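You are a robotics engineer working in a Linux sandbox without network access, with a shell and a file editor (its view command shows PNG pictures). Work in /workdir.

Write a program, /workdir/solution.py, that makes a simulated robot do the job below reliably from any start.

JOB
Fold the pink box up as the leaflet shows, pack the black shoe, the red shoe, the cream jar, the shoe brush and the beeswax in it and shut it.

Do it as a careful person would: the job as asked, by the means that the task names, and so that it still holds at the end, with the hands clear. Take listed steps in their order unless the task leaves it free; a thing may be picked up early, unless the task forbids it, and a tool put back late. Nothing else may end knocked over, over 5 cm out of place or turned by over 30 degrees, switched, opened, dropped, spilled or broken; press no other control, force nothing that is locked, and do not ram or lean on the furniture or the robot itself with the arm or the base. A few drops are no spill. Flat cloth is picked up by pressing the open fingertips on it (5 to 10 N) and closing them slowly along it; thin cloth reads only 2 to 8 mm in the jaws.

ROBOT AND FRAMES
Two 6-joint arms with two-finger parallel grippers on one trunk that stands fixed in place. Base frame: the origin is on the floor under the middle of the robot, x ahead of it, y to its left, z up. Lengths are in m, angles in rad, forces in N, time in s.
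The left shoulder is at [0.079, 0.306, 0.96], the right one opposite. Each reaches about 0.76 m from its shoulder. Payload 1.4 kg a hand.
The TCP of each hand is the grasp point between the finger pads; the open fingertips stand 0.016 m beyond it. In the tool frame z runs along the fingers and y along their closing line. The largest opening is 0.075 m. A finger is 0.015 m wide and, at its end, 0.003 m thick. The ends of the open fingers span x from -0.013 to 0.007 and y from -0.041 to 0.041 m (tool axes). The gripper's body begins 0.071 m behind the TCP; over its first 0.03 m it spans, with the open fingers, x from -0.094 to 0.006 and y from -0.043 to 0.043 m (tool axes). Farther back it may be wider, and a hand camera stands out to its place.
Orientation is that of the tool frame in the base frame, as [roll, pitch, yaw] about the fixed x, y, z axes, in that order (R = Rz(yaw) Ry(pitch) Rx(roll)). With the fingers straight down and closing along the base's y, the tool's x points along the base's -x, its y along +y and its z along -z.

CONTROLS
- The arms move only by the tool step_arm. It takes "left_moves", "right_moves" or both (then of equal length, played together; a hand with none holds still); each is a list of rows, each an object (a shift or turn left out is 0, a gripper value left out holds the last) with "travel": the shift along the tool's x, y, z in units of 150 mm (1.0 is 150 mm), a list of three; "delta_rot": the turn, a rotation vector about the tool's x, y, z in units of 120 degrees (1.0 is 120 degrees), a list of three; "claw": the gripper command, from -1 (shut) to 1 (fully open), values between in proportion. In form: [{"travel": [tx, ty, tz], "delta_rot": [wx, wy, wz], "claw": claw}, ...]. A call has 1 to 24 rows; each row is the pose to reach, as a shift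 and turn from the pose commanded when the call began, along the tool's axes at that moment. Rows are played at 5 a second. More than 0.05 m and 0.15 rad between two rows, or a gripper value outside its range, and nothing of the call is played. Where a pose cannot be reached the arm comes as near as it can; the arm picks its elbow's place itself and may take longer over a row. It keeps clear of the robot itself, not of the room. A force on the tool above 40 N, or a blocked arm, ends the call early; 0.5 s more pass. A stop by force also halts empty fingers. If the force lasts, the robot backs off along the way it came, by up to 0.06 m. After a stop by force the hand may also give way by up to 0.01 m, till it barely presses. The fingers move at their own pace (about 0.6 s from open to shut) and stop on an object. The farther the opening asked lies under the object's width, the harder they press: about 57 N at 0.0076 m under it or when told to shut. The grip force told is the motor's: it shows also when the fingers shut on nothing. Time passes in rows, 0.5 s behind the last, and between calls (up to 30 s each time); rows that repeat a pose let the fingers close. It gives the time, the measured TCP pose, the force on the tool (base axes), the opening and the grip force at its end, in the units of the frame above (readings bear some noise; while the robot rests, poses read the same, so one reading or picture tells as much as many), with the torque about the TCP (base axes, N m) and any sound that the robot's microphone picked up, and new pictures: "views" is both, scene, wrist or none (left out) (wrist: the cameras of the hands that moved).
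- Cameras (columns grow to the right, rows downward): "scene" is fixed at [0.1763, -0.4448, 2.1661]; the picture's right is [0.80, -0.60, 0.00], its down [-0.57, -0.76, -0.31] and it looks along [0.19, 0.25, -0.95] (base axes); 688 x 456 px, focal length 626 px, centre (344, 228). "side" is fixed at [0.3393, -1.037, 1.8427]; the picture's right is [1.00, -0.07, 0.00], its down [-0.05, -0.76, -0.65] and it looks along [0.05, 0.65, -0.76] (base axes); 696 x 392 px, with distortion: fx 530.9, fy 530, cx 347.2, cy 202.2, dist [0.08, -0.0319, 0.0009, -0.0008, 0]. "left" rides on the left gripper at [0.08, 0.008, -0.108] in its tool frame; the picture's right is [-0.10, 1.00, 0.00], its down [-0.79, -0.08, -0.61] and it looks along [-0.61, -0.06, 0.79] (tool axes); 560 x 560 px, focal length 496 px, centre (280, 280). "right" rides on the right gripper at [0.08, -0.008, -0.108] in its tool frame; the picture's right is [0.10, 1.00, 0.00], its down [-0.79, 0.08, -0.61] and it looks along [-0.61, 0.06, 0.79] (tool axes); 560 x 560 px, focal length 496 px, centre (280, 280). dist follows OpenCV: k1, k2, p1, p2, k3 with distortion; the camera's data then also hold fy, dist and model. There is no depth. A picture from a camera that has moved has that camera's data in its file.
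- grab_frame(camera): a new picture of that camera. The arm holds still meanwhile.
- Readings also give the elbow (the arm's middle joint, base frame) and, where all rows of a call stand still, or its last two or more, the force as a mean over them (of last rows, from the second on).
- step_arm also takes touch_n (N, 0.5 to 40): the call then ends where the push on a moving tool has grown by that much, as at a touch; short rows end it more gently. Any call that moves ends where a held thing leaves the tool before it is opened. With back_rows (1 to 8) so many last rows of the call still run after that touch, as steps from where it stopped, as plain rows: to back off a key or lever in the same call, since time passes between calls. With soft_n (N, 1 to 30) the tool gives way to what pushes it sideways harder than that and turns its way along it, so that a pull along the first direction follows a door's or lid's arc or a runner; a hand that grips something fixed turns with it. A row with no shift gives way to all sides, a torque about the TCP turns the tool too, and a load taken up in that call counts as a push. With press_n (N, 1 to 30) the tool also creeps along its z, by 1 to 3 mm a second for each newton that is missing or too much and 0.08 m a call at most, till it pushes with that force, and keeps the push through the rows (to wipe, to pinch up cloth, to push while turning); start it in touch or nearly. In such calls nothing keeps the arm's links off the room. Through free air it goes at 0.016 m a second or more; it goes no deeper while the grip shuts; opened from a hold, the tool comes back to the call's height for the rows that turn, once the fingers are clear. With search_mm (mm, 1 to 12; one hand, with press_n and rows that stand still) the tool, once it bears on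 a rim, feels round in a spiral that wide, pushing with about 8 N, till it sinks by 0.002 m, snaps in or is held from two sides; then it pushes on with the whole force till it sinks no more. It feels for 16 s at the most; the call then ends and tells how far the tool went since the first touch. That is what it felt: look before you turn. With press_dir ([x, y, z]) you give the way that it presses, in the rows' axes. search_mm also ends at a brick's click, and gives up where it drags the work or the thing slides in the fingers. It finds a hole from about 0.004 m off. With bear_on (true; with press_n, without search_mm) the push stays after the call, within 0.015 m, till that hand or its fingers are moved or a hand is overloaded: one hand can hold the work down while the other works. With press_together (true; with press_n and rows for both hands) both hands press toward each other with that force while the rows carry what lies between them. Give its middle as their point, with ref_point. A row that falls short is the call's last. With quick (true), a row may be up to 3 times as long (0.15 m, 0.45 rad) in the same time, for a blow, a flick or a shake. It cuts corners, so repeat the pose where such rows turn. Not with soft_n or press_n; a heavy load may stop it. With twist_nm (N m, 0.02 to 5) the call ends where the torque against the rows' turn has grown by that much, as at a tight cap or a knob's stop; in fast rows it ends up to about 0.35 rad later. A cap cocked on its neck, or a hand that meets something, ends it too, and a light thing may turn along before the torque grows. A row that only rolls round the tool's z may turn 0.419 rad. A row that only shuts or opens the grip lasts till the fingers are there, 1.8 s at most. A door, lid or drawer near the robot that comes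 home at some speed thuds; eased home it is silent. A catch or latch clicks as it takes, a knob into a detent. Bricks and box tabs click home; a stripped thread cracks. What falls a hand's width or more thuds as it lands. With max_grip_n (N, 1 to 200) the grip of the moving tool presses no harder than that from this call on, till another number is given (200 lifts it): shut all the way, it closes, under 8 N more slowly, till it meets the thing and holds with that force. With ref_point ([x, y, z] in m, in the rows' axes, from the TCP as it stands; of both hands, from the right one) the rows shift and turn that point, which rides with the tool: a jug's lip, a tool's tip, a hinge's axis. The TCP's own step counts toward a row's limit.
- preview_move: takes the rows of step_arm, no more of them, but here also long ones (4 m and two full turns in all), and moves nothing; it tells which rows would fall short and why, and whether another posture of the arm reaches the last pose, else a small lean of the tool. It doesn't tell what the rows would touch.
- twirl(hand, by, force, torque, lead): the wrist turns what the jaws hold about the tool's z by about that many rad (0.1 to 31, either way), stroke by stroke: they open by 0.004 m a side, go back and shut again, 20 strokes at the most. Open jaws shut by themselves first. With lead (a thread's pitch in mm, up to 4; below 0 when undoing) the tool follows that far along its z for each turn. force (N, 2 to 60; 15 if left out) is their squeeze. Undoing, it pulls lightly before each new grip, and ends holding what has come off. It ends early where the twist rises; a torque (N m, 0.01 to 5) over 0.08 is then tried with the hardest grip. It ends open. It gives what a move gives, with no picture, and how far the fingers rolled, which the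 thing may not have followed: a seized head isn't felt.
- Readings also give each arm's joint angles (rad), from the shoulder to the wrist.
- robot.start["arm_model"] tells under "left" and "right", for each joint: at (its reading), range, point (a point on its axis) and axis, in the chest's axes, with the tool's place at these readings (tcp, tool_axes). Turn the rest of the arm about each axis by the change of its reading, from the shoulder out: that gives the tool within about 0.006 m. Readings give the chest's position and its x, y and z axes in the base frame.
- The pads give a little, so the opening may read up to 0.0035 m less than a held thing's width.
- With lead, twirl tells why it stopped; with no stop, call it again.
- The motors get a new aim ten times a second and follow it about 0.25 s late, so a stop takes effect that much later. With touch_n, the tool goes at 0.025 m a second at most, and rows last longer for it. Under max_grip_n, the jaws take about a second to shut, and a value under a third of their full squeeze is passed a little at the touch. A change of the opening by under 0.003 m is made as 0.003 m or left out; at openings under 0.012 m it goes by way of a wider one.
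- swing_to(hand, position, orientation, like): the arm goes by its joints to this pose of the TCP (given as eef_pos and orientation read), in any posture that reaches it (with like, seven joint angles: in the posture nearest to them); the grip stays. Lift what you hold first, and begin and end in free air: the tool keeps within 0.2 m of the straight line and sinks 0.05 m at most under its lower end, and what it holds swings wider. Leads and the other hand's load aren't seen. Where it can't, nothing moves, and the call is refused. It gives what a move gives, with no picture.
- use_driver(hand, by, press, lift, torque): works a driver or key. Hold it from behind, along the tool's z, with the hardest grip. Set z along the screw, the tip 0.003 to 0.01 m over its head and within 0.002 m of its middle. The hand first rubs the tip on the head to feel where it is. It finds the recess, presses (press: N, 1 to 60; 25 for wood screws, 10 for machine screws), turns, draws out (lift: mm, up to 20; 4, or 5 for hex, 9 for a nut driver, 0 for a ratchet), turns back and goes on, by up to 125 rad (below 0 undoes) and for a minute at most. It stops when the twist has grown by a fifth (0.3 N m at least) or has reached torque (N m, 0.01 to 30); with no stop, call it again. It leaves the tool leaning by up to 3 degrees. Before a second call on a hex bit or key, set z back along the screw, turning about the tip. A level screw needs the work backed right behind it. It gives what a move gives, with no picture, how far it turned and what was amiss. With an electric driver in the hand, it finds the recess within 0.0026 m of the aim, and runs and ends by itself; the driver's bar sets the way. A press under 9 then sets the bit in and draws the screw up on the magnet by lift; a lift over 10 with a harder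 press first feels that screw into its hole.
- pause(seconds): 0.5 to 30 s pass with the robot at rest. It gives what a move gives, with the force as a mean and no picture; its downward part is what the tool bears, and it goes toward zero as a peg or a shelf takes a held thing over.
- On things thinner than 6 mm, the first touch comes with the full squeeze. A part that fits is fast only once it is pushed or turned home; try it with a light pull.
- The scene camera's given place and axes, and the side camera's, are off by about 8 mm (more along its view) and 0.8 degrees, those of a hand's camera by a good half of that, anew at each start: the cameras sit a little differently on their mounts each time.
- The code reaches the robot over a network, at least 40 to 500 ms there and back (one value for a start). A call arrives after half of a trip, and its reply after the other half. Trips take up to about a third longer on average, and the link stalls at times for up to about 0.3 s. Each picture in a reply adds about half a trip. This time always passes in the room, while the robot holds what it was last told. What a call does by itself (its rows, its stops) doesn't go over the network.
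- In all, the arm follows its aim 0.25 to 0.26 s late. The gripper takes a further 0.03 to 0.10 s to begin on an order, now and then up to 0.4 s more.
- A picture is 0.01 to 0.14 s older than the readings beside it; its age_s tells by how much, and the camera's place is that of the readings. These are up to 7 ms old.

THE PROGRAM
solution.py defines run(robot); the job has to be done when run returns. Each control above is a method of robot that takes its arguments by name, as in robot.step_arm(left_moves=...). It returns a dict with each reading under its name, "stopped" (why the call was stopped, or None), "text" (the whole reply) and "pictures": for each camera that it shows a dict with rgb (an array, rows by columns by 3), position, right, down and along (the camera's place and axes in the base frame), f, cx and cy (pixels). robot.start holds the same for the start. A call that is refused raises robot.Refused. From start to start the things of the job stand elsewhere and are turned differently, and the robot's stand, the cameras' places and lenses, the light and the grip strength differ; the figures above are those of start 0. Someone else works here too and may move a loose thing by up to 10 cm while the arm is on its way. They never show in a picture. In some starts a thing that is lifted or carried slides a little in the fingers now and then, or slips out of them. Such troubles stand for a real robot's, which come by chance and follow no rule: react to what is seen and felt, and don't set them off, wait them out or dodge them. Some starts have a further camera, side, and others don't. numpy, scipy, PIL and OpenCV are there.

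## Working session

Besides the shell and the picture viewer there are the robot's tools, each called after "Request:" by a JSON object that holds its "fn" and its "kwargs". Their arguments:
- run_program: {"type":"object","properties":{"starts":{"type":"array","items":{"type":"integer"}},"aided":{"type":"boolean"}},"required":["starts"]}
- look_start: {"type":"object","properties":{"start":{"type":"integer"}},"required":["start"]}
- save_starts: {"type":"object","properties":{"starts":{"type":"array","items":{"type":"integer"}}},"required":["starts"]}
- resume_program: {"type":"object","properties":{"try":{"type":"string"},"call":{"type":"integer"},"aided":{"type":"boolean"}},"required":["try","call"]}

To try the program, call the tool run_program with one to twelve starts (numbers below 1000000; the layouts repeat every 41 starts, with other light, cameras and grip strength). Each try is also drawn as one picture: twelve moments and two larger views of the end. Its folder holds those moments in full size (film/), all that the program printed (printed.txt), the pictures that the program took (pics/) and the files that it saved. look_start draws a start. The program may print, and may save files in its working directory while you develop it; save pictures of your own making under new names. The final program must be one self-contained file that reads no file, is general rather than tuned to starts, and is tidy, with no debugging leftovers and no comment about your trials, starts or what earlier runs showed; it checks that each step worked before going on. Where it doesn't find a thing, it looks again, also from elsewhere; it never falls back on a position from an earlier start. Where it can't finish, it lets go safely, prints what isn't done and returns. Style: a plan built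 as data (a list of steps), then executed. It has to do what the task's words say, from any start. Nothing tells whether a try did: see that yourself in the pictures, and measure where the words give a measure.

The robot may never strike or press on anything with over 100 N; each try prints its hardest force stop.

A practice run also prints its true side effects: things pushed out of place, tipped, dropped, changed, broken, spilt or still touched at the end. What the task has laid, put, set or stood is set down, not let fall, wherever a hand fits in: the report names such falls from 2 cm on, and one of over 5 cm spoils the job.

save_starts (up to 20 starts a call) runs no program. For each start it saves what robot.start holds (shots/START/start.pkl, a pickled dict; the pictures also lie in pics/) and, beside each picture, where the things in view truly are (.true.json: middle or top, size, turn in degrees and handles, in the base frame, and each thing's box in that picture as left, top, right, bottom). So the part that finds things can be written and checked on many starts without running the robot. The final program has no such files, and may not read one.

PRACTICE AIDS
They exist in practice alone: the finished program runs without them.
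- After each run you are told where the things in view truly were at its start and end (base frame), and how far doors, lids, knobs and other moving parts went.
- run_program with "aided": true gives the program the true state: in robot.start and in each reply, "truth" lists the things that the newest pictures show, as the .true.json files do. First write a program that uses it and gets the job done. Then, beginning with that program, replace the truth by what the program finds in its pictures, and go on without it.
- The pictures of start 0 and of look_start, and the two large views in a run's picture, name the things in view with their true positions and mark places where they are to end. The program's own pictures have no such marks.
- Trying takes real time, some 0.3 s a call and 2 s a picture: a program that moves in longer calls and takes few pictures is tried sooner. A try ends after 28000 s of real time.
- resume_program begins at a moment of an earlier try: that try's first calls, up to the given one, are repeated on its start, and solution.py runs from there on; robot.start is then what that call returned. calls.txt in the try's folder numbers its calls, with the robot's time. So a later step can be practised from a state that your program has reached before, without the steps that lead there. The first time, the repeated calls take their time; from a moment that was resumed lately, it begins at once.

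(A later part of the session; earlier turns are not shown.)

```bash
cd /workdir && cat src/d_see.py src/d_things.py
```

```text
# ---------------------------------------------------------------- seeing

# One finger's outline as its hand camera sees it (tool axes, y counted from the pad).
FINGER = np.array([(-34.28, 0, -24), (-6.22, 0, 15.04), (6.55, 0, 15.04), (6.55, 2.73, 15.04),
                   (6.55, 7.46, -11.94), (6.55, 15.39, -31)])
FINGER_SAMPLES = ((0.05, 0.93, 14), (0.2, 0.8, 4), (0.35, 0.65, 3), (0.12, 0.85, 8), (0.12, 0.9, 10))


class View:
    """One picture, with what the robot read when it was taken."""

    def __init__(self, camera, picture, arm=None):
        self.camera, self.focal = camera, picture["f"]
        self.centre = np.array([picture["cx"], picture["cy"]], float)
        axes = Rotation.from_matrix(np.c_[picture["right"], picture["down"], picture["along"]]).as_matrix()
        self.mount = pose_of(axes, np.array(picture["position"]) * 1000)
        if arm:
            self.mount = inverse(arm.read_pose()) @ self.mount
            self.joints, self.gap = arm.bent_joints(), arm.gap()
        self.rgb = cv2.GaussianBlur(picture["rgb"].astype(np.float32), (0, 0), 0.8)
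        red, green, blue = np.moveaxis(self.rgb, 2, 0)
        self.bright = self.rgb.max(2)
        self.redness, self.blueness = (red - green) / (red + green + 10), (blue - green) / (blue + green + 10)
        lit = np.percentile(self.bright[:len(red) * 2 // 3], 70)
        self.clear = cv2.erode((self.bright > 0.45 * lit).astype(np.uint8), np.ones((5, 5))) > 0
        card = self.clear & (self.redness > 0.1) & (self.redness < 0.24) & (self.blueness > -0.05)
        self.card_redness = np.median(self.redness[card]) if card.sum() > 300 else 0.16
        self.pink = np.clip((self.redness - self.card_redness) / 0.16 + 1, -0.2, 1.2)
        self.clear &= (self.redness < self.card_redness + 0.14) & ((self.pink < 0.4) | (self.blueness > -0.08))

    def pixels(self, points):
        """Where points, given in the camera's frame, fall in the picture."""
        return points[..., :2] / np.maximum(points[..., 2:], 5) * self.focal + self.centre

    def hull(self, points):
        return cv2.convexHull(np.round(np.clip(self.pixels(points), -9000, 9000)).astype(np.int32))

    def card_votes(self):
        return cv2.GaussianBlur(np.where(self.clear, np.clip(2 * self.pink - 1, -1, 1), 0).astype(np.float32), (0, 0), 1.5)

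    def tints(self):
        """Each pixel's redness, yellowness and brightness against the table's."""
        plain = self.clear & (abs(self.redness) < 0.06) & (abs(self.blueness + 0.03) < 0.06)
        plain &= self.bright >= np.percentile(self.bright[plain], 40) if plain.any() else True
        rgb = self.rgb / (np.median(self.rgb[plain], 0) if plain.sum() > 500 else np.median(self.bright))
        red, green, blue = np.moveaxis(rgb, 2, 0)
        return np.dstack([(red - green) / (red + green + 0.05), (green - blue) / (green + blue + 0.05), rgb.max(2)])

    @functools.lru_cache(8)
    def votes(self, colour):
        """For each pixel, 1 where it has a colour, -1 where it has not, and 0 where the hand hides the table."""
        low, high = np.array(colour, np.float32).T
        votes = np.clip(np.minimum(self.tints - low, high - self.tints) / np.float32([0.02, 0.03, 0.1]), -1, 1).min(2)
        if self.camera in HANDS:
            finger = np.r_[FINGER, [(-94, 0, -40), (-94, 24, -40), (6.6, 24, -40), (6.6, 24, -70)]] + (0, self.gap / 2, 0)
            hidden = np.zeros(votes.shape, np.uint8)
            for part in (finger, finger * (1, -1, 1), grid((-120, 8), (-70, 70), (-56, -70))):
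                cv2.fillConvexPoly(hidden, self.hull(apply(inverse(self.mount), part)), 1)
            votes[(cv2.dilate(hidden, np.ones((61, 61))) > 0) & (self.tints[..., 2] < 0.55)] = 0
        return votes


def sample(image, pixels, outside=0.0, order=1):
    return map_coordinates(image, [pixels[..., 1], pixels[..., 0]], order=order, cval=outside, output=np.float32)


def find_edges(image, usable, pixels, normals, reach, least):
    """Along each normal, the offset of the image's steepest fall, and whether there is one."""
    offsets = np.arange(-reach - 2, reach + 2.1, 0.5)
    spots = pixels[:, None] + normals[:, None] * offsets[:, None]
    values, good = sample(image, spots), sample(usable.astype(np.uint8), spots, order=0)
    fall = (values[:, :-6] - values[:, 6:]) * good[:, :-6] * good[:, 6:] * good[:, 3:-3]
    offsets = offsets[3:-3]
    best = np.clip((fall * (1 - 0.3 * abs(offsets) / reach)).argmax(1), 1, len(offsets) - 2)
    before, peak, after = (fall[np.arange(len(best)), best + i] for i in (-1, 0, 1))
    found = (peak > least) & (before > 0) & (after > 0) & (peak >= 0.95 * np.maximum(before, after))
    return offsets[best] + np.clip(0.25 * (before - after) / np.minimum(before - 2 * peak + after, -1e-6), -0.5, 0.5), found


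class World:
    """A Kalman filter over the box's place and creases, the arms' joint offsets and the cameras' mounts."""

    BOX = np.arange(3)
    ANGLE = {name: 3 + i for i, name in enumerate(HINGES)}
    OFFSETS = {"left": np.arange(17, 23), "right": np.arange(23, 29)}
    MOUNT = {"left": np.arange(29, 35), "right": np.arange(35, 41), "scene": np.arange(41, 47)}
    STAND = {"left": np.arange(47, 52), "right": np.arange(52, 57)}
    JITTER = np.arange(57, 63)
    JITTER_SPREAD = [0.7, 0.7, 0.7, 0.12, 0.12, 0.12]

    def __init__(self):
        joints, mount = [1.0, 1.0, 1.0, 3.0, 3.0, 3.0], [4.5, 4.5, 5.0, 0.35, 0.35, 0.35]
        spread = ([50, 50, 20] + [0.05] * len(HINGES) + joints * 2 + mount * 2 + [8, 8, 14, 0.8, 0.8, 0.8]
                  + [8, 5, 4, 0.5, 0.7] * 2 + self.JITTER_SPREAD)
        self.state, self.covariance = np.zeros(len(spread)), np.diag(np.square(spread))
        self.state[0] = 400.0

    def offsets(self, hand):
        return np.radians(self.state[self.OFFSETS[hand]])

    def stand(self, hand, state=None):
        """The small pose by which an arm as a whole stands off its nominal place."""
        return FOOT[hand] @ nudge(np.r_[(self.state if state is None else state)[self.STAND[hand]], 0]) @ inverse(FOOT[hand])

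    def box(self, state=None):
        return box_at(*(self.state if state is None else state)[self.BOX])

    def angle(self, name):
        return self.state[self.ANGLE[name]]

    def angles(self, state=None):
        return {name: (self.state if state is None else state)[i] for name, i in self.ANGLE.items()}

    def panels(self, state=None):
        return unfold(self.box(state), self.angles(state))

    def camera(self, view, state=None):
        state = self.state if state is None else state
        pose = view.mount @ nudge(state[self.MOUNT[view.camera]]) @ nudge(state[self.JITTER])
        if view.camera in HANDS:
            joints = view.joints + np.radians(state[self.OFFSETS[view.camera]])
            pose = self.stand(view.camera, state) @ forward(view.camera, joints) @ pose
        return pose

    def doubt_box(self, shift_by, turn_by):
        self.covariance[self.BOX, self.BOX] += np.square([shift_by, shift_by, turn_by])

    def set_angle(self, name, angle, spread):
        self._reset(self.ANGLE[name], angle, spread)

    def set_box(self, box, shift_by, turn_by):
        self.state[self.BOX] = place_of(box)
        self.doubt_box(shift_by, turn_by)

    def _reset(self, index, value, spread):
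        self.state[index] = value
        self.covariance[index, :] = self.covariance[:, index] = 0
        self.covariance[index, index] = np.square(spread)

    def _fit(self, state, active, measure, reaches):
        """Iterate edge search and a robust Gauss-Newton step; gives the state, its covariance and the last misses."""
        prior, state = np.linalg.inv(self.covariance), state.copy()
        for reach in reaches:
            offset, expected = measure(state, reach)
            misses, slopes = offset(state), np.zeros((0, len(state)))
            if len(misses) < 12:
                return self.state, self.covariance, misses, expected
            slopes = np.zeros((len(misses), len(state)))
            for i in active:
                moved = state.copy()
                moved[i] += 0.01
                slopes[:, i] = (offset(moved) - misses) / 0.01
            scale, step = max(0.7, reach / 5), np.zeros(len(state))
            for _ in range(6):
                weights = 1 / (1 + ((misses + slopes @ step) / scale) ** 2) / (2 * scale) ** 2
                information = prior + slopes.T @ (slopes * weights[:, None])
                step = -np.linalg.solve(information, slopes.T @ (weights * misses) + prior @ (state - self.state))
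            state += step
            misses = misses + slopes @ step
        return state, np.linalg.inv(information), misses, expected

    def _accept(self, state, covariance):
        self.state, self.covariance = state, covariance
        self._reset(self.JITTER, 0.0, self.JITTER_SPREAD)

    def see_fingers(self, view):
        """Calibrate a hand camera's mount from the outline of its own fingers."""
        points = np.concatenate([FINGER[i] + np.linspace(*shares)[:, None] * (FINGER[i + 1] - FINGER[i])
                                 for i, shares in enumerate(FINGER_SAMPLES)]) + (0, view.gap / 2, 0)
        along = np.concatenate([np.tile(unit(FINGER[i + 1] - FINGER[i]), (shares[2], 1))
                                for i, shares in enumerate(FINGER_SAMPLES)])
        points, along = np.r_[points, points * (1, -1, 1)], np.r_[along, -along * (1, -1, 1)]
        index = self.MOUNT[view.camera]

        def pixels(state, at):
            return view.pixels(apply(inverse(view.mount @ nudge(state[index])), at))

        def measure(state, reach):
            start = pixels(state, points)
            normals = unit(pixels(state, points + along) - start) @ [[0, -1], [1, 0]]
            offsets, found = find_edges(-view.bright, view.bright >= 0, start, normals, reach, 25)
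            edges = start + normals * offsets[:, None]
            return (lambda trial: ((pixels(trial, points) - edges) * normals).sum(1)[found]), len(points)

        state, covariance, misses, expected = self._fit(self.state, index, measure, (35, 25, 12, 8, 5, 3, 3))
        good = (abs(misses) < 0.8).sum() > 0.7 * expected
        if good:
            self._accept(state, covariance)
        return good

    def _outline(self, view, state, free):
        """The rim points that stand against the background: per panel, and all their pixels and outward normals."""
        to_camera = inverse(self.camera(view, state))
        poses = {name: to_camera @ pose for name, pose in self.panels(state).items()}
        covered = np.zeros(view.pink.shape, np.uint8)
        for name, pose in poses.items():
            cv2.fillConvexPoly(covered, view.hull(apply(pose, SLABS[name])), 1)
        rims, spots, normals = {}, [], []
        for name, pose in poses.items():
            points, along = RIMS[name]
            eye = inverse(pose)[:3, 3]
            across = unit(np.cross(along, points - eye))
            across *= np.sign((across * np.cross(along, (0, 0, 1))).sum(1))[:, None]
            points = points + np.sign(across[:, 2:]) * (0, 0, CARD / 2)
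            seen = apply(pose, points)
            spot = view.pixels(seen)
            normal = unit(view.pixels(apply(pose, points + along)) - spot) @ [[0, -1], [1, 0]]
            normal *= np.sign(((view.pixels(apply(pose, points + across)) - spot) * normal).sum(1))[:, None]
            keep = seen[:, 2] > 30
            for distance in (2, (2 + free) / 2, free):
                keep &= sample(covered, spot + normal * distance, 1, 0) == 0
            rims[name] = points[keep]
            spots.append(spot[keep])
            normals.append(normal[keep])
        return rims, np.concatenate(spots), np.concatenate(normals)

    def see_box(self, view, start=None, wider=()):
        """Fit the box's outline; gives the share of the outline in view that matches, and takes a good fit over."""
        reaches = wider + ((14, 8, 5, 3, 3) if view.camera in HANDS else (5, 4, 3, 2, 2))

        def measure(state, reach):
            rims, spots, normals = self._outline(view, state, reach + 3)
            offsets, found = find_edges(view.pink, view.clear, spots, normals, reach, 0.3)
            edges = spots + normals * offsets[:, None]

            def offset(trial):
                to_camera, poses = inverse(self.camera(view, trial)), self.panels(trial)
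                seen = np.concatenate([apply(to_camera @ poses[name], points) for name, points in rims.items()])
                return ((view.pixels(seen) - edges) * normals).sum(1)[found]

            clear = view.clear.astype(np.uint8)
            return offset, (sample(clear, spots + 4 * normals, 0, 0) * sample(clear, spots - 4 * normals, 0, 0)).sum()

        loose = [i for i in self.ANGLE.values() if self.covariance[i, i] > 0.01]
        active = np.r_[self.BOX, loose, self.OFFSETS.get(view.camera, []), self.STAND.get(view.camera, []),
                       self.MOUNT[view.camera], self.JITTER].astype(int)
        state, covariance, misses, expected = self._fit(self.state if start is None else start, active, measure, reaches)
        share = (abs(misses) < 1.3).sum() / max(expected, 30)
        if share > 0.6:
            self._accept(state, covariance)
        return share

    def search_angles(self, view):
        """Give the creases that are much in doubt the angles with which the box covers the picture's pink best."""
        loose = [i for i in self.ANGLE.values() if self.covariance[i, i] > 8 ** 2]
        to_camera, state = inverse(self.camera(view)), self.state.copy()

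        def suits(angles):
            state[loose] = angles
            covered = np.zeros(view.pink.shape, np.uint8)
            for name, pose in self.panels(state).items():
                cv2.fillConvexPoly(covered, view.hull(apply(to_camera @ pose, SLABS[name])), 1)
            return view.card_votes[covered > 0].sum() - 4 * (np.square(angles - self.state[loose]) / self.covariance[loose, loose]).sum()

        if loose:
            self._reset(loose, max(grid(*[np.arange(0, 96, 3 * len(loose))] * len(loose)), key=suits), 5)

    def search_box(self, view, shift_by, turn_by, start=None, grain=8.0):
        """The state with the box at the place, within the given ranges, where its outline suits the picture best."""
        state = (self.state if start is None else start).copy()
        poses, box = self.panels(state), self.box(state)
        camera = self.camera(view, state)
        wide = View.__new__(View)
        wide.focal, wide.centre, wide.pink = 300.0, np.array([450.0, 450.0]), np.zeros((900, 900))
        wide.camera, wide.mount, wide.joints = view.camera, view.mount, getattr(view, "joints", None)
        rims, spots, normals = self._outline(wide, state, 8)
        points = np.concatenate([apply(poses[name], rim) for name, rim in rims.items()])
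        outward = np.c_[normals, np.zeros(len(normals))] @ camera[:3, :3].T
        points, outward = points[::3], outward[::3]
        probes = apply(inverse(box), np.concatenate([points + outward * grain * k for k in (-0.7, -2, 0.7, 2)]))
        signs = np.repeat([1, 1, -1, -1], len(points))
        steps = np.arange(-(shift_by // grain), shift_by // grain + 1) * grain
        shifts = np.array([(x, y, 0) for x in steps for y in steps])
        to_camera, best = inverse(camera), (-np.inf, None)
        for turn in np.arange(-(turn_by // (grain / 2)), turn_by // (grain / 2) + 1) * grain / 2:
            seen = apply(to_camera @ box @ rz(turn), probes) + (shifts @ to_camera[:3, :3].T)[:, None]
            scores = sample(view.card_votes, view.pixels(seen), order=0) @ signs
            if scores.max() > best[0]:
                best = scores.max(), (*shifts[scores.argmax(), :2], turn)
        state[self.BOX] += best[1]
        return state


# ---------------------------------------------------------------- seeing the table and what stands on it

def _prism(outline, *heights):
    return [(x, y, z) for x, y in outline for z in heights]


def _oblong(half_length, half_width):
    return [(half_length, half_width), (-half_length, half_width), (-half_length, -half_width), (half_length, -half_width)]


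def _circle(radius):
    return [(radius * cos(angle), radius * sin(angle)) for angle in range(0, 360, 15)]


def _symmetric(half):
    return half + [(x, -y) for x, y in half]


# A colour is ranges of redness, yellowness and brightness, against the table's.
SHOE = (_prism([(-54, 6), (-44, 13), (20, 19), (42, 12), (56, -3), (44, -18), (24, -22), (-44, -12), (-54, -6)], 3, 12)
        + _prism(_symmetric([(-57, 3), (-45, 13), (5, 14), (32, 4)]), 27))
INSOLE = (((0.02, 0.14), (-0.09, 0.06), (0.4, 9)),
          [_prism(_symmetric([(-54, 7), (-44, 14), (-14, 15)]), 27), _prism(_symmetric([(-8, 15), (3, 12), (14, 7)]), 27)])
LABEL = (((-0.06, 0.09), (-0.1, 0.1), (0.5, 9)), [_prism(_circle(17), 30)])

# Each thing's telling colour, the part that has it, the patches on top that have another, and its symmetry in degrees.
LOOKS = {"black shoe": (((-1, 0.1), (-1, 1), (-1, 0.52)), SHOE, INSOLE, 360),
         "red shoe": (((0.26, 1), (-0.2, 0.15), (0.1, 9)), SHOE, INSOLE, 360),
         "cream jar": (((-0.1, 0.25), (0.065, 1), (0.15, 9)), _prism(_circle(22), 22, 30), LABEL, 1),
         "shoe brush": (((0.04, 0.2), (0.08, 0.28), (0.4, 9)), _prism(_oblong(42, 13), 12, 25), (None, []), 180),
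         "beeswax": (((0, 0.22), (0.27, 1), (0.15, 9)), _prism(_oblong(25, 15), 0, 22), (None, []), 180)}
SURE = {"black shoe": 0.46, "red shoe": 0.4, "cream jar": 0.38, "shoe brush": 0.62, "beeswax": 0.58}     # matches good enough

# The leaflet leans back; three of its drawings tell its place (up its face, and to the left).
LEAFLET_FACE = ry(-58)
LEAFLET_DRAWINGS = np.array([[(44, 200), (81, 149), (67, 109), (20, 159)], [(43, 80), (86, 21), (69, -26), (13, 33)],
                             [(78, -106), (78, -145), (12, -145), (12, -106)]])
LEAFLET = np.r_[apply(LEAFLET_FACE, grid(np.linspace(0, 297, 16), np.linspace(-212, 212, 22), [0])),
                grid(range(20, 161, 20), (-212, 212), [0])]


def from_above(view, world, image, xs, ys, height=0.0):
    """An image resampled on a level plane over the table, its rows along x."""
    points = np.stack(np.meshgrid(xs, ys, [TABLE + height], indexing="ij"), -1)[:, :, 0]
    pixels = view.pixels(apply(inverse(world.camera(view)), points)).astype(np.float32)
    return cv2.remap(image, pixels[..., 0], pixels[..., 1], cv2.INTER_LINEAR)


def match_thing(view, world, name, centre, reach, yaws, grain, floor):
    """The best match (0 to 1) of a thing's look round a place, and the thing's pose there."""
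    colour, body, (patch_colour, patches), _ = LOOKS[name]
    half, height = int((THINGS[name][0] / 2 + 28) / grain), floor + THINGS[name][2] - 3
    steps = np.arange(-half - reach // grain, half + reach // grain + 1) * grain
    coloured, pale = (kind and from_above(view, world, view.votes(kind), centre[0] + steps, centre[1] + steps, height)
                      for kind in (colour, patch_colour))
    eye = world.camera(view)[:3, 3] - (*centre, TABLE)

    def drawn(points, yaw):
        rays = apply(shift(z=floor) @ rz(yaw), points) - eye
        spots = (eye + rays * (height - eye[2]) / rays[:, 2:])[:, 1::-1] / grain + half
        hull = cv2.convexHull(np.round(16 * spots).astype(np.int32))
        return cv2.fillConvexPoly(np.zeros((2 * half + 1,) * 2, np.uint8), hull, 1, shift=4)

    def share(votes, part):
        return cv2.matchTemplate(votes, (part / part.sum()).astype(np.float32), cv2.TM_CCORR) / 2 + 0.5

    best = (0.0, None)
    for yaw in yaws if (coloured > 0).sum() * grain ** 2 > 100 else ():
        inside, patch = drawn(body, yaw), sum(drawn(patch, yaw) for patch in patches)
        around = (cv2.distanceTransform(1 - inside, cv2.DIST_L2, 3) < 9 / grain) > inside
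        scores = share(coloured, inside > patch) * share(-coloured, around) ** 2 * (share(pale, patch) if patches else 1)
        row, column = np.unravel_index(scores.argmax(), scores.shape)
        if scores[row, column] > best[0]:
            best = scores[row, column], shift(centre[0] + steps[half + row], centre[1] + steps[half + column], TABLE + floor) @ rz(yaw)
    return best


def see_thing(view, world, name, centres, reach, floor=0.0):
    """The best match of a thing within reach of some places, and its pose."""
    rough = [match_thing(view, world, name, centre, reach, range(0, LOOKS[name][3], 15), 2.0, floor) for centre in centres]
    score, pose = max(rough, key=lambda match: match[0])
    if pose is None:
        return score, pose
    x, y, yaw = place_of(pose)
    return match_thing(view, world, name, (x, y), 10, yaw + np.arange(-12, 13, 2), 1.0, floor)


def see_table(view, world):
    """The x of the table's near edge and the y of its left one."""
    xs, ys = np.arange(130, 620, 2.0), np.arange(-500, 560, 2.0)
    redness, yellowness, brightness = np.moveaxis(from_above(view, world, view.tints, xs, ys), 2, 0)
    plain = np.where((abs(redness) < 0.08) & (yellowness < 0.06) & (brightness > 0.05), np.log(brightness + 0.01) + 3 * yellowness, np.nan)
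    rises = np.nan_to_num((plain[5:] - plain[:-5])[:, ys < 280]).clip(-0.15, 0.15).sum(1) * (xs[2:-3] < world.box()[0, 3])
    near = xs[2:-3][(rises > 0.5 * rises.max()) & (rises == maximum_filter1d(rises, 9))].max() + 1
    falls = np.nan_to_num((plain[:, :-5] - plain[:, 5:])[xs > near + 10]).clip(-0.15, 0.15).sum(0)
    return near, ys[2:-3][np.argmax(abs(falls) * (ys[2:-3] > 240))] + 1


def see_leaflet(view, world):
    """The leaflet's pose and how well it matches."""
    middles = LEAFLET_DRAWINGS.mean(1, keepdims=True)
    rims = np.concatenate([LEAFLET_DRAWINGS, (LEAFLET_DRAWINGS + np.roll(LEAFLET_DRAWINGS, 1, 1)) / 2], 1) - middles
    probes = np.concatenate([(middles + rims * scale).reshape(-1, 2) for scale in (0.3, 0.75, 1.25, 1.5)])
    probes, signs = apply(LEAFLET_FACE, np.c_[probes, np.zeros(len(probes))]), np.repeat([1, -1], len(probes) / 2)
    pink, best = np.clip((view.tints[..., 0] - 0.07) / 0.08, 0, 1), np.array([690.0, 0, 0])
    for reach, step in (((200, 320, 36), (8, 10, 4)), ((12, 14, 4), (2, 2, 0.5))):
        places = best + grid(*[np.arange(-most, most + 0.1, each) for most, each in zip(reach, step)])
        scores = sample(pink, view.pixels(apply(inverse(world.camera(view)) @ box_at(*places.T), probes))) @ signs
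        best = places[scores.argmax()]
    return box_at(*best), 2 * scores.max() / len(signs)


def see_bystanders(view, world, known):
    """Points on all that is brightly coloured and not near the known points."""
    xs, ys = np.arange(150, 860, 8.0), np.arange(-760, 560, 8.0)
    redness, yellowness, brightness = np.moveaxis(from_above(view, world, view.tints, xs, ys, 28), 2, 0)
    coloured = ((redness > 0.29) | (yellowness > 0.2) | (redness < -0.15)) & (brightness > 0.3)
    spots = grid(xs, ys)[cv2.morphologyEx(coloured.astype(np.uint8), cv2.MORPH_OPEN, np.ones((3, 3))).ravel() > 0]
    spots = spots[cKDTree(known[:, :2]).query(spots)[0] > 16]
    return np.array([(x, y, TABLE + z) for x, y in spots for z in (2, 28, 55)]).reshape(-1, 3)
```

```bash
cd /workdir && cat src/e_start.py src/f_plan.py dev.py
```

```text
# ---------------------------------------------------------------- getting about, looking round and calibrating

EYE = np.array([80.0, 0, -108.0])               # a hand camera's place in the tool
GAZE = unit([-0.39, 0, 0.92])                   # the middle of the part of its picture that the fingers leave free


def upright(hand, point, lean=0.0, tilt=0.0, roll=0.0):
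    """The tool's turn over a point: leaning out from the arm's foot, tilted sideways and rolled."""
    return rz(bearing(point[0] - 60, point[1] - 300 * SIDE[hand])) @ ry(-lean) @ rx(tilt) @ rz(roll) @ DOWN


def aimed(turn, target, distance):
    """The tool pose with the given turn whose camera looks at the target."""
    return shift(*(np.asarray(target) - apply(turn, EYE + GAZE * distance))) @ turn


def travel(arm, pose):
    """Go to a pose, high enough for the hand and its load to pass over all that stands on the table."""
    obstacles, best = arm.cell.obstacles(), (-np.inf, None)
    ends = stack([Pose(arm.goal.tool, arm.goal.gap), pose])
    for level in TABLE + np.array([0, 100, 140, 180, 220, 260, 300]):
        raised = shift(z=np.maximum(level - ends.tool[:, 2, 3], 0)) @ ends.tool
        q = solve(arm.hand, np.array([ends.tool[0], *raised, ends.tool[1]]))
        way = forward(arm.hand, np.concatenate([np.linspace(q[i], q[i + 1], count)[1:] for i, count in enumerate((4, 24, 4))]))
        room = hand_clearance(way, np.full(len(way), OPEN), obstacles)
        if arm.load is not None:
            room = np.minimum(room, cKDTree(obstacles).query(apply(way, arm.load))[0].min(1))
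        room = room[np.min(length(way[:, None, :3, 3] - ends.tool[:, :3, 3]), 1) > 15]
        room = min(room.min(initial=ENOUGH), 10 * slack(q[1:3]).min() - 20)
        best = max(best, (room, raised, way), key=lambda option: option[0])
        if room >= ENOUGH:
            break
    if arm.load is not None:
        return arm.move(*map(Pose, best[2]), step=30, turn=7, holding=True)
    up, over = best[1]
    if up[2, 3] > ends.tool[0, 2, 3] + 1:
        arm.move(Pose(up), step=40)
    arm.swing(Pose(over, pose.gap))
    if over[2, 3] > pose.tool[2, 3] + 1:
        arm.move(pose, step=35)


def park(cell, *hands, back=0):
    """Take hands out of the way and out of the scene camera's view."""
    for hand in hands or HANDS:
        arm, place = cell.arms[hand], (200 - 140 * back, (560 + 40 * back) * SIDE[hand], 990)
        if length(arm.goal.tool[:3, 3] - place) > 30 or arm.goal.gap < OPEN - 3:
            travel(arm, Pose(shift(*place) @ upright(hand, place), OPEN))


def back_off(arm):
    """Set down what the hand holds, let go, and draw the fingers out of whatever they are in."""
    arm.resume()
    if arm.load is not None and arm.gap() > 8:
        drop = apply(arm.goal.tool, arm.load)[:, 2].min() - TABLE
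        for _ in range(int(drop / 8) + 1):
            arm.move(Pose(shift(z=-8) @ arm.goal.tool, 0.0))
            if arm.push()[2] < -3:
                break
    arm.load, gap = None, min(arm.gap() + 14, OPEN)
    if arm.goal.tool[2, 3] < TABLE + 200:
        arm.move(*[Pose(arm.goal.tool, gap)] * 3, max_grip_n=200)
        back = arm.goal.tool @ shift(z=-30)
        arm.move(Pose(back), Pose(shift(z=35) @ back), step=10)


def withdraw(cell):
    """Free both hands and park them, as far as that can be done."""
    steps = [functools.partial(back_off, arm) for arm in cell.arms.values()]
    for step in steps + [functools.partial(park, cell, hand) for hand in HANDS * 2]:
        with contextlib.suppress(Stuck, cell.robot.Refused):
            step()


def find_box(world, view):
    """Bring the box's place up to date from a picture of the whole table, also if it has been moved."""
    angles = world.state.copy(), world.covariance.copy()
    for reach, turn, grain in ((0, 0, 0), (40, 16, 6), (140, 56, 10), (260, 180, 16)):
        world.state, world.covariance = angles[0].copy(), angles[1].copy()
        world.doubt_box(4, 1.5)
        if reach:
            state = world.search_box(view, 16, 6, world.search_box(view, reach, turn, grain=grain), grain=4)
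            world.set_box(world.box(state), 20, 8)
        world.search_angles(view)
        if world.see_box(view) > 0.6:
            return
    world.state, world.covariance = angles
    raise Stuck("the box cannot be made out")


def find_thing(cell, view, name):
    """Look for a loose thing where it was, and then all over the table."""
    tiles = grid(np.arange(cell.near_edge + 90, 800, 180), np.arange(cell.left_edge - 90, -720, -180))
    last = [([cell.things[name][:2, 3]], 20)] if name in cell.things else []
    for centres, reach in last + [(tiles, 94)]:
        score, pose = see_thing(view, cell.world, name, centres, reach)
        if score > SURE[name]:
            cell.things[name] = pose
            return True
    return False


def survey(cell, surroundings=False):
    """With the hands parked, see where the box and the loose things are, and if wanted all else."""
    world = cell.world
    park(cell)
    view = cell.look("scene")
    find_box(world, view)
    if surroundings:
        cell.near_edge, cell.left_edge = see_table(view, world)
    missing = [name for name in THINGS if name not in cell.packed and not find_thing(cell, view, name)]
    if surroundings:
        leaflet, match = see_leaflet(view, world)
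        if match < 0.6:
            raise Stuck("the leaflet cannot be made out")
        cell.fixtures = apply(leaflet, LEAFLET)
        cell.fixtures = np.r_[cell.fixtures, see_bystanders(view, world, cell.obstacles())]
    if any(name not in cell.things for name in missing):
        park(cell, back=1)
        view = cell.look("scene")
        missing = [name for name in missing if not find_thing(cell, view, name)]
    print("  survey", world.state[:3], believed(world), "|", truebox(), hinges(), "missing", missing, thing_errors(cell))  #D


def calibration_views(cell, hand, count):
    """Poses as unlike each other as can be from which the hand's camera sees the blank's rim."""
    arm, box, random = cell.arms[hand], cell.world.box(), np.random.default_rng(len(cell.setbacks))
    corners = apply(box, [(x, y, 0) for x in (-135, 135) for y in (-125, 110, 230)])
    poses = stack([Pose(aimed(upright(hand, target, *random.uniform((-10, -35, -100), (35, 35, 100))), target,
                              random.uniform(250, 330)), OPEN) for target in random.choice(corners, 1500)])
    x, y, z = poses.point().T
    poses = poses[(x > 250) & (x < 500) & (y * SIDE[hand] > -130) & (np.minimum(z, apply(poses.tool, EYE)[:, 2]) > TABLE + 100)]
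    poses = poses[sweep(arm, poses, cell.fixtures, spare=-30)[0] > 15]
    joints = arm.plan(poses)[0] * (2, 2, 2, 1.5, 1.5, 0.7)
    chosen = [np.linalg.norm(joints - joints.mean(0), axis=1).argmin()]
    while len(chosen) < count:
        chosen.append(np.linalg.norm(joints[:, None] - joints[chosen], axis=2).min(1).argmax())
    return [poses[i] for i in chosen]


def calibrate(cell, hand, wanted=7):
    """Learn where an arm's fingers truly are from pictures of them and of the flat blank, which must lie still."""
    arm, world = cell.arms[hand], cell.world
    before, fingers, matched = copy.deepcopy(world), False, 0
    for pose in calibration_views(cell, hand, 2 * wanted):
        try:
            travel(arm, pose)
        except cell.robot.Refused:
            continue
        view = cell.look(hand)
        fingers = fingers or world.see_fingers(view)
        if matched < 2:
            matched += world.see_box(view, world.search_box(view, 48, 8), (30, 20)) > 0.6
        else:
            matched += world.see_box(view) > 0.6
        if fingers and matched >= wanted:
            break
    park(cell, hand)
    after, view = copy.deepcopy(before), cell.look("scene")
    find_box(after, view)
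    if not fingers or matched < wanted or (apart(after.box(), before.box()) > (3, 1)).any():
        cell.world = after
        raise Stuck(f"the {hand} arm's calibration did not come out")
    world.see_box(view)
    arm.calibrated = True


# ---------------------------------------------------------------- arranging the two arms

FINGER_END = 6.3            # half the width of a fingertip
ENOUGH = 22.0               # more room than this is worth nothing
FRONT = family("front wall") + ["left front ear", "right front ear"]


class Way:
    """A way to use one hand on the box. It is laid out in the box's frame, and then given to an arm."""

    cost = 0.0

    def given(self, arm, box):
        way = copy.copy(self)
        way.arm, way.frame = arm, box @ self.frame
        return way

    def follow(self, before, after):
        """Go along with the box when it turns out to be a little elsewhere."""
        self.frame = after @ inverse(before) @ self.frame

    def miss(self):
        """How far the fingertip is from where it was sent, in the base frame."""
        return self.arm.goal.point(self.arm.tool()) - self.arm.goal.point()


class Finger(Way):
    """One finger, steered in the cross-section of a crease: x outward and z up from the hinge line."""

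    def __init__(self, frame, sense, pitch, along=0.0):
        self.frame, self.sense, self.along, self.pitch = frame, sense, along, pitch
        self.cost = abs(pitch) / 8

    def at(self, x, z, lean, gap, force=(0, 0), inner=False):
        """The outer finger's tip, or the inner one's, at a point; lean tips the hand outward."""
        spot = np.array([-FINGER_END * np.sign(self.pitch), self.sense * (gap if inner else -gap) / 2, TIP])
        turn = ry(lean) @ rz(90 * self.sense) @ DOWN @ ry(self.pitch)
        return Pose(self.frame @ shift(x, self.along, z) @ turn @ shift(*-spot), gap,
                    self.frame[:3, :3] @ (force[0], 0, force[1]), spot)

    def place(self):
        return self.arm.goal.point(inverse(self.frame) @ self.arm.tool())[::2]

    def push(self):
        return (self.arm.push() @ self.frame[:3, :3])[::2]


class Hold(Way):
    """Both open fingertips pressing the blank to the table."""

    def __init__(self, spot, roll, lean, force, gap=OPEN):
        self.frame, self.turn = shift(*spot, CARD), rz(roll) @ DOWN @ ry(lean)
        self.spot = np.array([-FINGER_END * np.sign(lean), 0, TIP])
        self.force, self.gap, self.cost = force, gap, abs(lean) / 15

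    def at(self, height, share=0.0):
        return Pose(self.frame @ shift(z=height) @ self.turn @ shift(*-self.spot), self.gap,
                    self.frame[:3, :3] @ self.force * share, self.spot)

    def outline(self):
        return [self.at(65), self.at(32), self.at(0), self.at(0, 1)]


def holds(spots, rolls, force):
    return [Hold(spot, roll + flip, lean, force)
            for spot in spots for roll in rolls for flip in (0, 180) for lean in (-30, -15, 0, 15, 30)]


class Pinch(Way):
    """The jaws hold an upright wall from above."""

    def __init__(self, wall, thickness, roll, lean):
        self.frame, self.wall, self.gap, self.cost = np.eye(4), wall, thickness + 18, abs(lean) / 10
        self.turn = rz(roll) @ DOWN @ ry(lean) @ shift(z=-TIP)

    def at(self, height, share=0.0):
        return Pose(self.frame @ self.wall @ self.turn @ shift(z=-height), self.gap * (1 - share))

    def outline(self):
        return [self.at(55), self.at(28), self.at(0), self.at(0, 1)]


def pinches(walls, thickness, leans=(-30, -15, 0, 15, 30)):
    return [Pinch(wall, thickness, roll, lean) for wall in walls for roll in (0, 180) for lean in leans]


def front_pinches(*places, **options):
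    return pinches([shift(x, -67.4, 31) for x in places], 9.6, **options)


def nearby(points, poses, distance):
    places = poses.tool[..., :3, 3].reshape(-1, 3)
    return points[((points > places.min(0) - distance) & (points < places.max(0) + distance)).all(1)]


def sweep(arm, poses, obstacles, tall=NOTHING, spare=-3):
    """Pose by pose, the room that an arm has, and the balls that it fills: truly, as read and as commanded."""
    world, hand = arm.cell.world, arm.hand
    expected, command, room = arm.plan(poses)
    frames = links(hand, np.stack([expected + world.offsets(hand), expected, command], -2))
    filled = balls(frames, poses.gap[..., None])
    filled[..., 0, :, :] = apply(world.stand(hand), filled[..., 0, :, :])
    tips = apply(poses.tool, np.multiply.outer(poses.gap, [(0, 0.5, 0), (0, -0.5, 0)]) + (0, 0, TIP))
    rooms = [room, 100 - length(frames[6][..., 2, :3, 3] - frames[6][..., 1, :3, 3]),
             (beam_distance(filled[..., ::2, :, :]) - np.maximum(RADII, 8)).min((-1, -2)),
             np.where((tips[..., 2] < TABLE + 3.5) | (poses.force[..., 2:] < -6), arm.cell.inside_table(tips), ENOUGH).min(-1),
             hand_clearance(poses.tool, poses.gap, nearby(obstacles, poses, 220)) + spare]
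    tall = np.r_[tall, obstacles[obstacles[:, 2] > TABLE + 70]]
    if len(tall):
        distances = cKDTree(tall).query(filled[..., 0, BEHIND_HAND, :], distance_upper_bound=110)[0]
        rooms.append((distances - RADII[BEHIND_HAND]).min(-1))
    return np.minimum(np.min(rooms, 0), ENOUGH), filled


def between(these, those):
    """The least room between the balls of two arms: truly, and as the robot reckons when it moves either."""
    these, those = these[..., (0, 2, 1, 2), :, :] - (350, 0, 900), those[..., (0, 1, 2, 2), :, :] - (350, 0, 900)
    these, those = these.astype(np.float32), those.astype(np.float32)
    squares = (these ** 2).sum(-1)[..., None] + (those ** 2).sum(-1)[..., None, :] - 2 * these @ those.swapaxes(-1, -2)
    return (np.sqrt(abs(squares)) - np.maximum(RADII[:, None] + RADII, 10)).min((-1, -2, -3))


class Ways:
    """Those of some ways for which the box itself leaves room. It is given as points, at once or for each pose."""

    def __init__(self, ways, points):
        poses = stack([stack(way.outline()) for way in ways])
        stages = points if isinstance(points, list) else [points] * poses.gap.shape[1]
        room = np.min([hand_clearance(poses.tool[:, i], poses.gap[:, i], stage) + 3 for i, stage in enumerate(stages)], 0)
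        room, self.body = np.minimum(room, hand_bottom(poses.tool, poses.gap).min(1)), np.r_[stages[0], stages[-2]]
        self.ways, self.poses = np.array(ways)[room > 0], poses[room > 0]
        self.room, self.tall = np.minimum(room[room > 0] * 2, ENOUGH), self.body[self.body[:, 2] > 70][::3]

    def open_to(self, arm, box, obstacles, spare=-3):
        """The ways that an arm can go when the box is at a place, as (way, room, balls) and the best first."""
        poses = self.poses.moved(box)
        index = np.flatnonzero(slack(solve(arm.hand, poses.tool)).min(1) > -3)
        if not len(index):
            return []
        room, filled = sweep(arm, poses[index], obstacles, apply(box, self.tall), spare)
        found = zip(self.ways[index], np.minimum(room.min(1), self.room[index]), filled)
        return sorted([option for option in found if option[1] > 0], key=lambda option: option[0].cost - option[1])


def pair_up(arm, box, work, help, least):
    """An arm's best working way, with the best way for the other one to help if that is wanted: (score, ways)."""
    cell, best, helpers = arm.cell, (least, []), None
    other = cell.arms[OTHER[arm.hand]]
    for way, room, filled in work.open_to(arm, box, cell.fixtures):
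        if room - way.cost <= best[0]:
            break
        if help is None:
            return room - way.cost, [way.given(arm, box)]
        helpers = help.open_to(other, box, cell.fixtures) if helpers is None else helpers
        hopes = np.array([min(room, its_room) - way.cost - helper.cost for helper, its_room, _ in helpers])
        for first in range(0, len(helpers), 12):
            group = [i for i in np.argsort(-hopes, kind="stable")[first:first + 12] if hopes[i] > best[0]]
            if not group:
                break
            theirs = np.array([helpers[i][2] for i in group])
            spare = np.minimum(between(filled, theirs[:, -1:]).min(1), between(filled[:1], theirs[:, :-1]).min(1))
            scores = np.minimum(hopes[group], spare - way.cost - [helpers[i][0].cost for i in group])
            if scores.max() > best[0]:
                best = scores.max(), [way.given(arm, box), helpers[group[scores.argmax()]][0].given(other, box)]
    return best


def arrange(cell, phases, box, least):
    """The best score above the least, and the ways, for one hand to work through phases given as (work, help)."""
    best = least, []
    for arm in cell.arms.values():
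        score, ways = ENOUGH, []
        for work, help in phases:
            its_score, its_ways = pair_up(arm, box, work, help, best[0])
            score, ways = min(score, its_score), ways + its_ways
            if not its_ways:
                break
        else:
            best = score, ways
    return best
import pickle, base64, sys, time
np.set_printoptions(precision=1, suppress=True, linewidth=200)
SHORT = {'pink box '+k: v for k, v in {'left side':'SL','right side':'SR','left front ear':'FL','right front ear':'FR','left back ear':'BL','right back ear':'BR','front wall':'FW','wall top':'WT','inner wall':'IW','back wall':'BW','lid':'LID','left lid wing':'WL','right lid wing':'WR','lid flap':'FLAP'}.items()}
class DEV: truth = {}; seen = []; calls = 0; cell = None; resume = None; stage = 0; until = 99; log = None; views = True; t0 = time.process_time()
_print = print
def print(*a, **k):
    """Everything goes to log.txt; only the outline is printed."""
    if DEV.log is None: DEV.log = open('log.txt', 'w')
    _print(*a, file=DEV.log, flush=True)
    if not str(a[0]).startswith(('  ', ' ', '==', 'CHECK')): _print(*a)
def _take(r):
    if r.get('truth'): DEV.seen = [t['name'] for t in r['truth']]
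    for t in r.get('truth') or []: DEV.truth[t['name']] = t
_call = Cell.call
def _devcall(s, name, **a):
    DEV.calls += 1; DEV.cell = s
    try: r = _call(s, name, **a)
    except s.robot.Refused as e: print('  REFUSED', DEV.calls, name, str(e)[:200]); raise
    _take(r)
    for l in r['text'].split('\n'):
        if name != 'preview_move' and not l.startswith(('left_', 'right_', 'time', 'chest', 'taken', 'stops so far', 'left joints allow', 'right joints allow')) and l.strip(): print('  !!', DEV.calls, l[:200])
    return r
Cell.call = _devcall
_look = Cell.look
def _devlook(s, camera):
    v = _look(s, camera); w = s.world
    if DEV.views: pickle.dump(dict(camera=camera, focal=v.focal, centre=v.centre, mount=v.mount, joints=getattr(v, 'joints', None), gap=getattr(v, 'gap', None), state=w.state, cov=w.covariance.astype(np.float64), truth=dict(DEV.truth), seen=DEV.seen, call=DEV.calls, things=dict(s.things), packed=dict(s.packed), png=cv2.imencode('.png', v.raw)[1]), open('view_%04d.pkl' % DEV.calls, 'wb'))
    return v
Cell.look = _devlook
_vinit = View.__init__
def _devview(s, camera, picture, arm=None): _vinit(s, camera, picture, arm); s.raw = picture['rgb']
View.__init__ = _devview
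_see_box = World.see_box
def _devsee(s, view, *a):
    r = _see_box(s, view, *a); print('    see', DEV.calls, view.camera, '%.2f' % r); return r
World.see_box = _devsee
def now(name):
    k = 'pink box '+name.replace(' wing', ' lid wing'); return DEV.truth[k]['now'] if k in DEV.seen else np.nan
def hinges(): return ' '.join('%s%.0f' % (v, DEV.truth[k]['now']) for k, v in SHORT.items() if k in DEV.seen and abs(DEV.truth[k]['now']) > 1.5)
def believed(w): return ' '.join('%s%.0f' % (v, w.angle(k[9:].replace('lid wing', 'wing'))) for k, v in SHORT.items() if abs(w.angle(k[9:].replace('lid wing', 'wing'))) > 1.5)
def truebox():
    b = DEV.truth.get('pink box'); return '%.0f %.0f z%.0f yaw%.0f t%s' % (*np.array(b['centre'])*1000, b['yaw'], b['tilt']) if b else ''
def thing_errors(cell):
    poses = {**cell.things, **{n: cell.world.box() @ p for n, p in cell.packed.items()}}
    return ' '.join('%s%s' % (n[:3], np.round(p[:2, 3] - np.array(DEV.truth[n]['centre'][:2]) * 1000).astype(int)) for n, p in poses.items() if n in DEV.seen)
def checkpoint(cell, name):
    d = dict(world=cell.world.__dict__, arms={h: {k: (v.__dict__ if k == 'goal' else v) for k, v in a.__dict__.items() if k != 'cell'} for h, a in cell.arms.items()}, calls=DEV.calls, stage=DEV.stage, truth=DEV.truth, extra={k: v for k, v in cell.__dict__.items() if k not in ('robot', 'readings', 'world', 'arms')})
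    pickle.dump(d, open('ck_%s.pkl' % name, 'wb')); print('CHECKPOINT', name, 'call', DEV.calls, 't%.0f' % cell.readings['time'], 'cpu%.0f' % (time.process_time() - DEV.t0))
def begin(robot):
    _take(robot.start); cell = Cell(robot); DEV.cell = cell
    if DEV.resume:
        d = pickle.loads(base64.b64decode(DEV.resume)); cell.world.__dict__.update(d['world']); DEV.calls = d['calls']; DEV.stage = d.get('stage', 0); DEV.truth = {**d['truth'], **DEV.truth}; cell.__dict__.update(d['extra'])
        for h, a in d['arms'].items():
            g = Pose(None); g.__dict__.update(a['goal']); cell.arms[h].__dict__.update(a, goal=g)
    return cell
def skip(cell, index, title):
    if index < DEV.stage or index > DEV.until: return True
    DEV.stage = index; print('== STAGE', index, title)
_easiest = easiest_first
def _deveasiest(cell, steps):
    checkpoint(cell, '%04d' % DEV.calls); return _easiest(cell, steps)
PLAN = [(t, _deveasiest if a is _easiest else a, s) for t, a, s in PLAN]
def note(step, score, ways):
    def par(way): return type(way).__name__ + ' ' + way.arm.hand[0] + str({k: round(float(v)) for k, v in way.__dict__.items() if k in ('sense', 'pitch', 'along', 'ahead', 'skew')}).replace("'", '').replace(': ', '')
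    print('== DO', step.name, 'score %.0f' % score, 'at', DEV.cell.world.state[:3], *map(par, ways))
def show(tag, f):
    if hasattr(f, 'place'): print(' ', DEV.calls, tag, 'tip', f.place(), 'P', f.arm.push() @ f.frame[:3,:3], 'g%.0f' % f.arm.gap(), hinges())
    else: print(' ', DEV.calls, tag, 'miss', (f.arm.tool()-f.arm.goal.tool)[:3,3], 'P', f.arm.push(), 'g%.0f' % f.arm.gap(), hinges())
```

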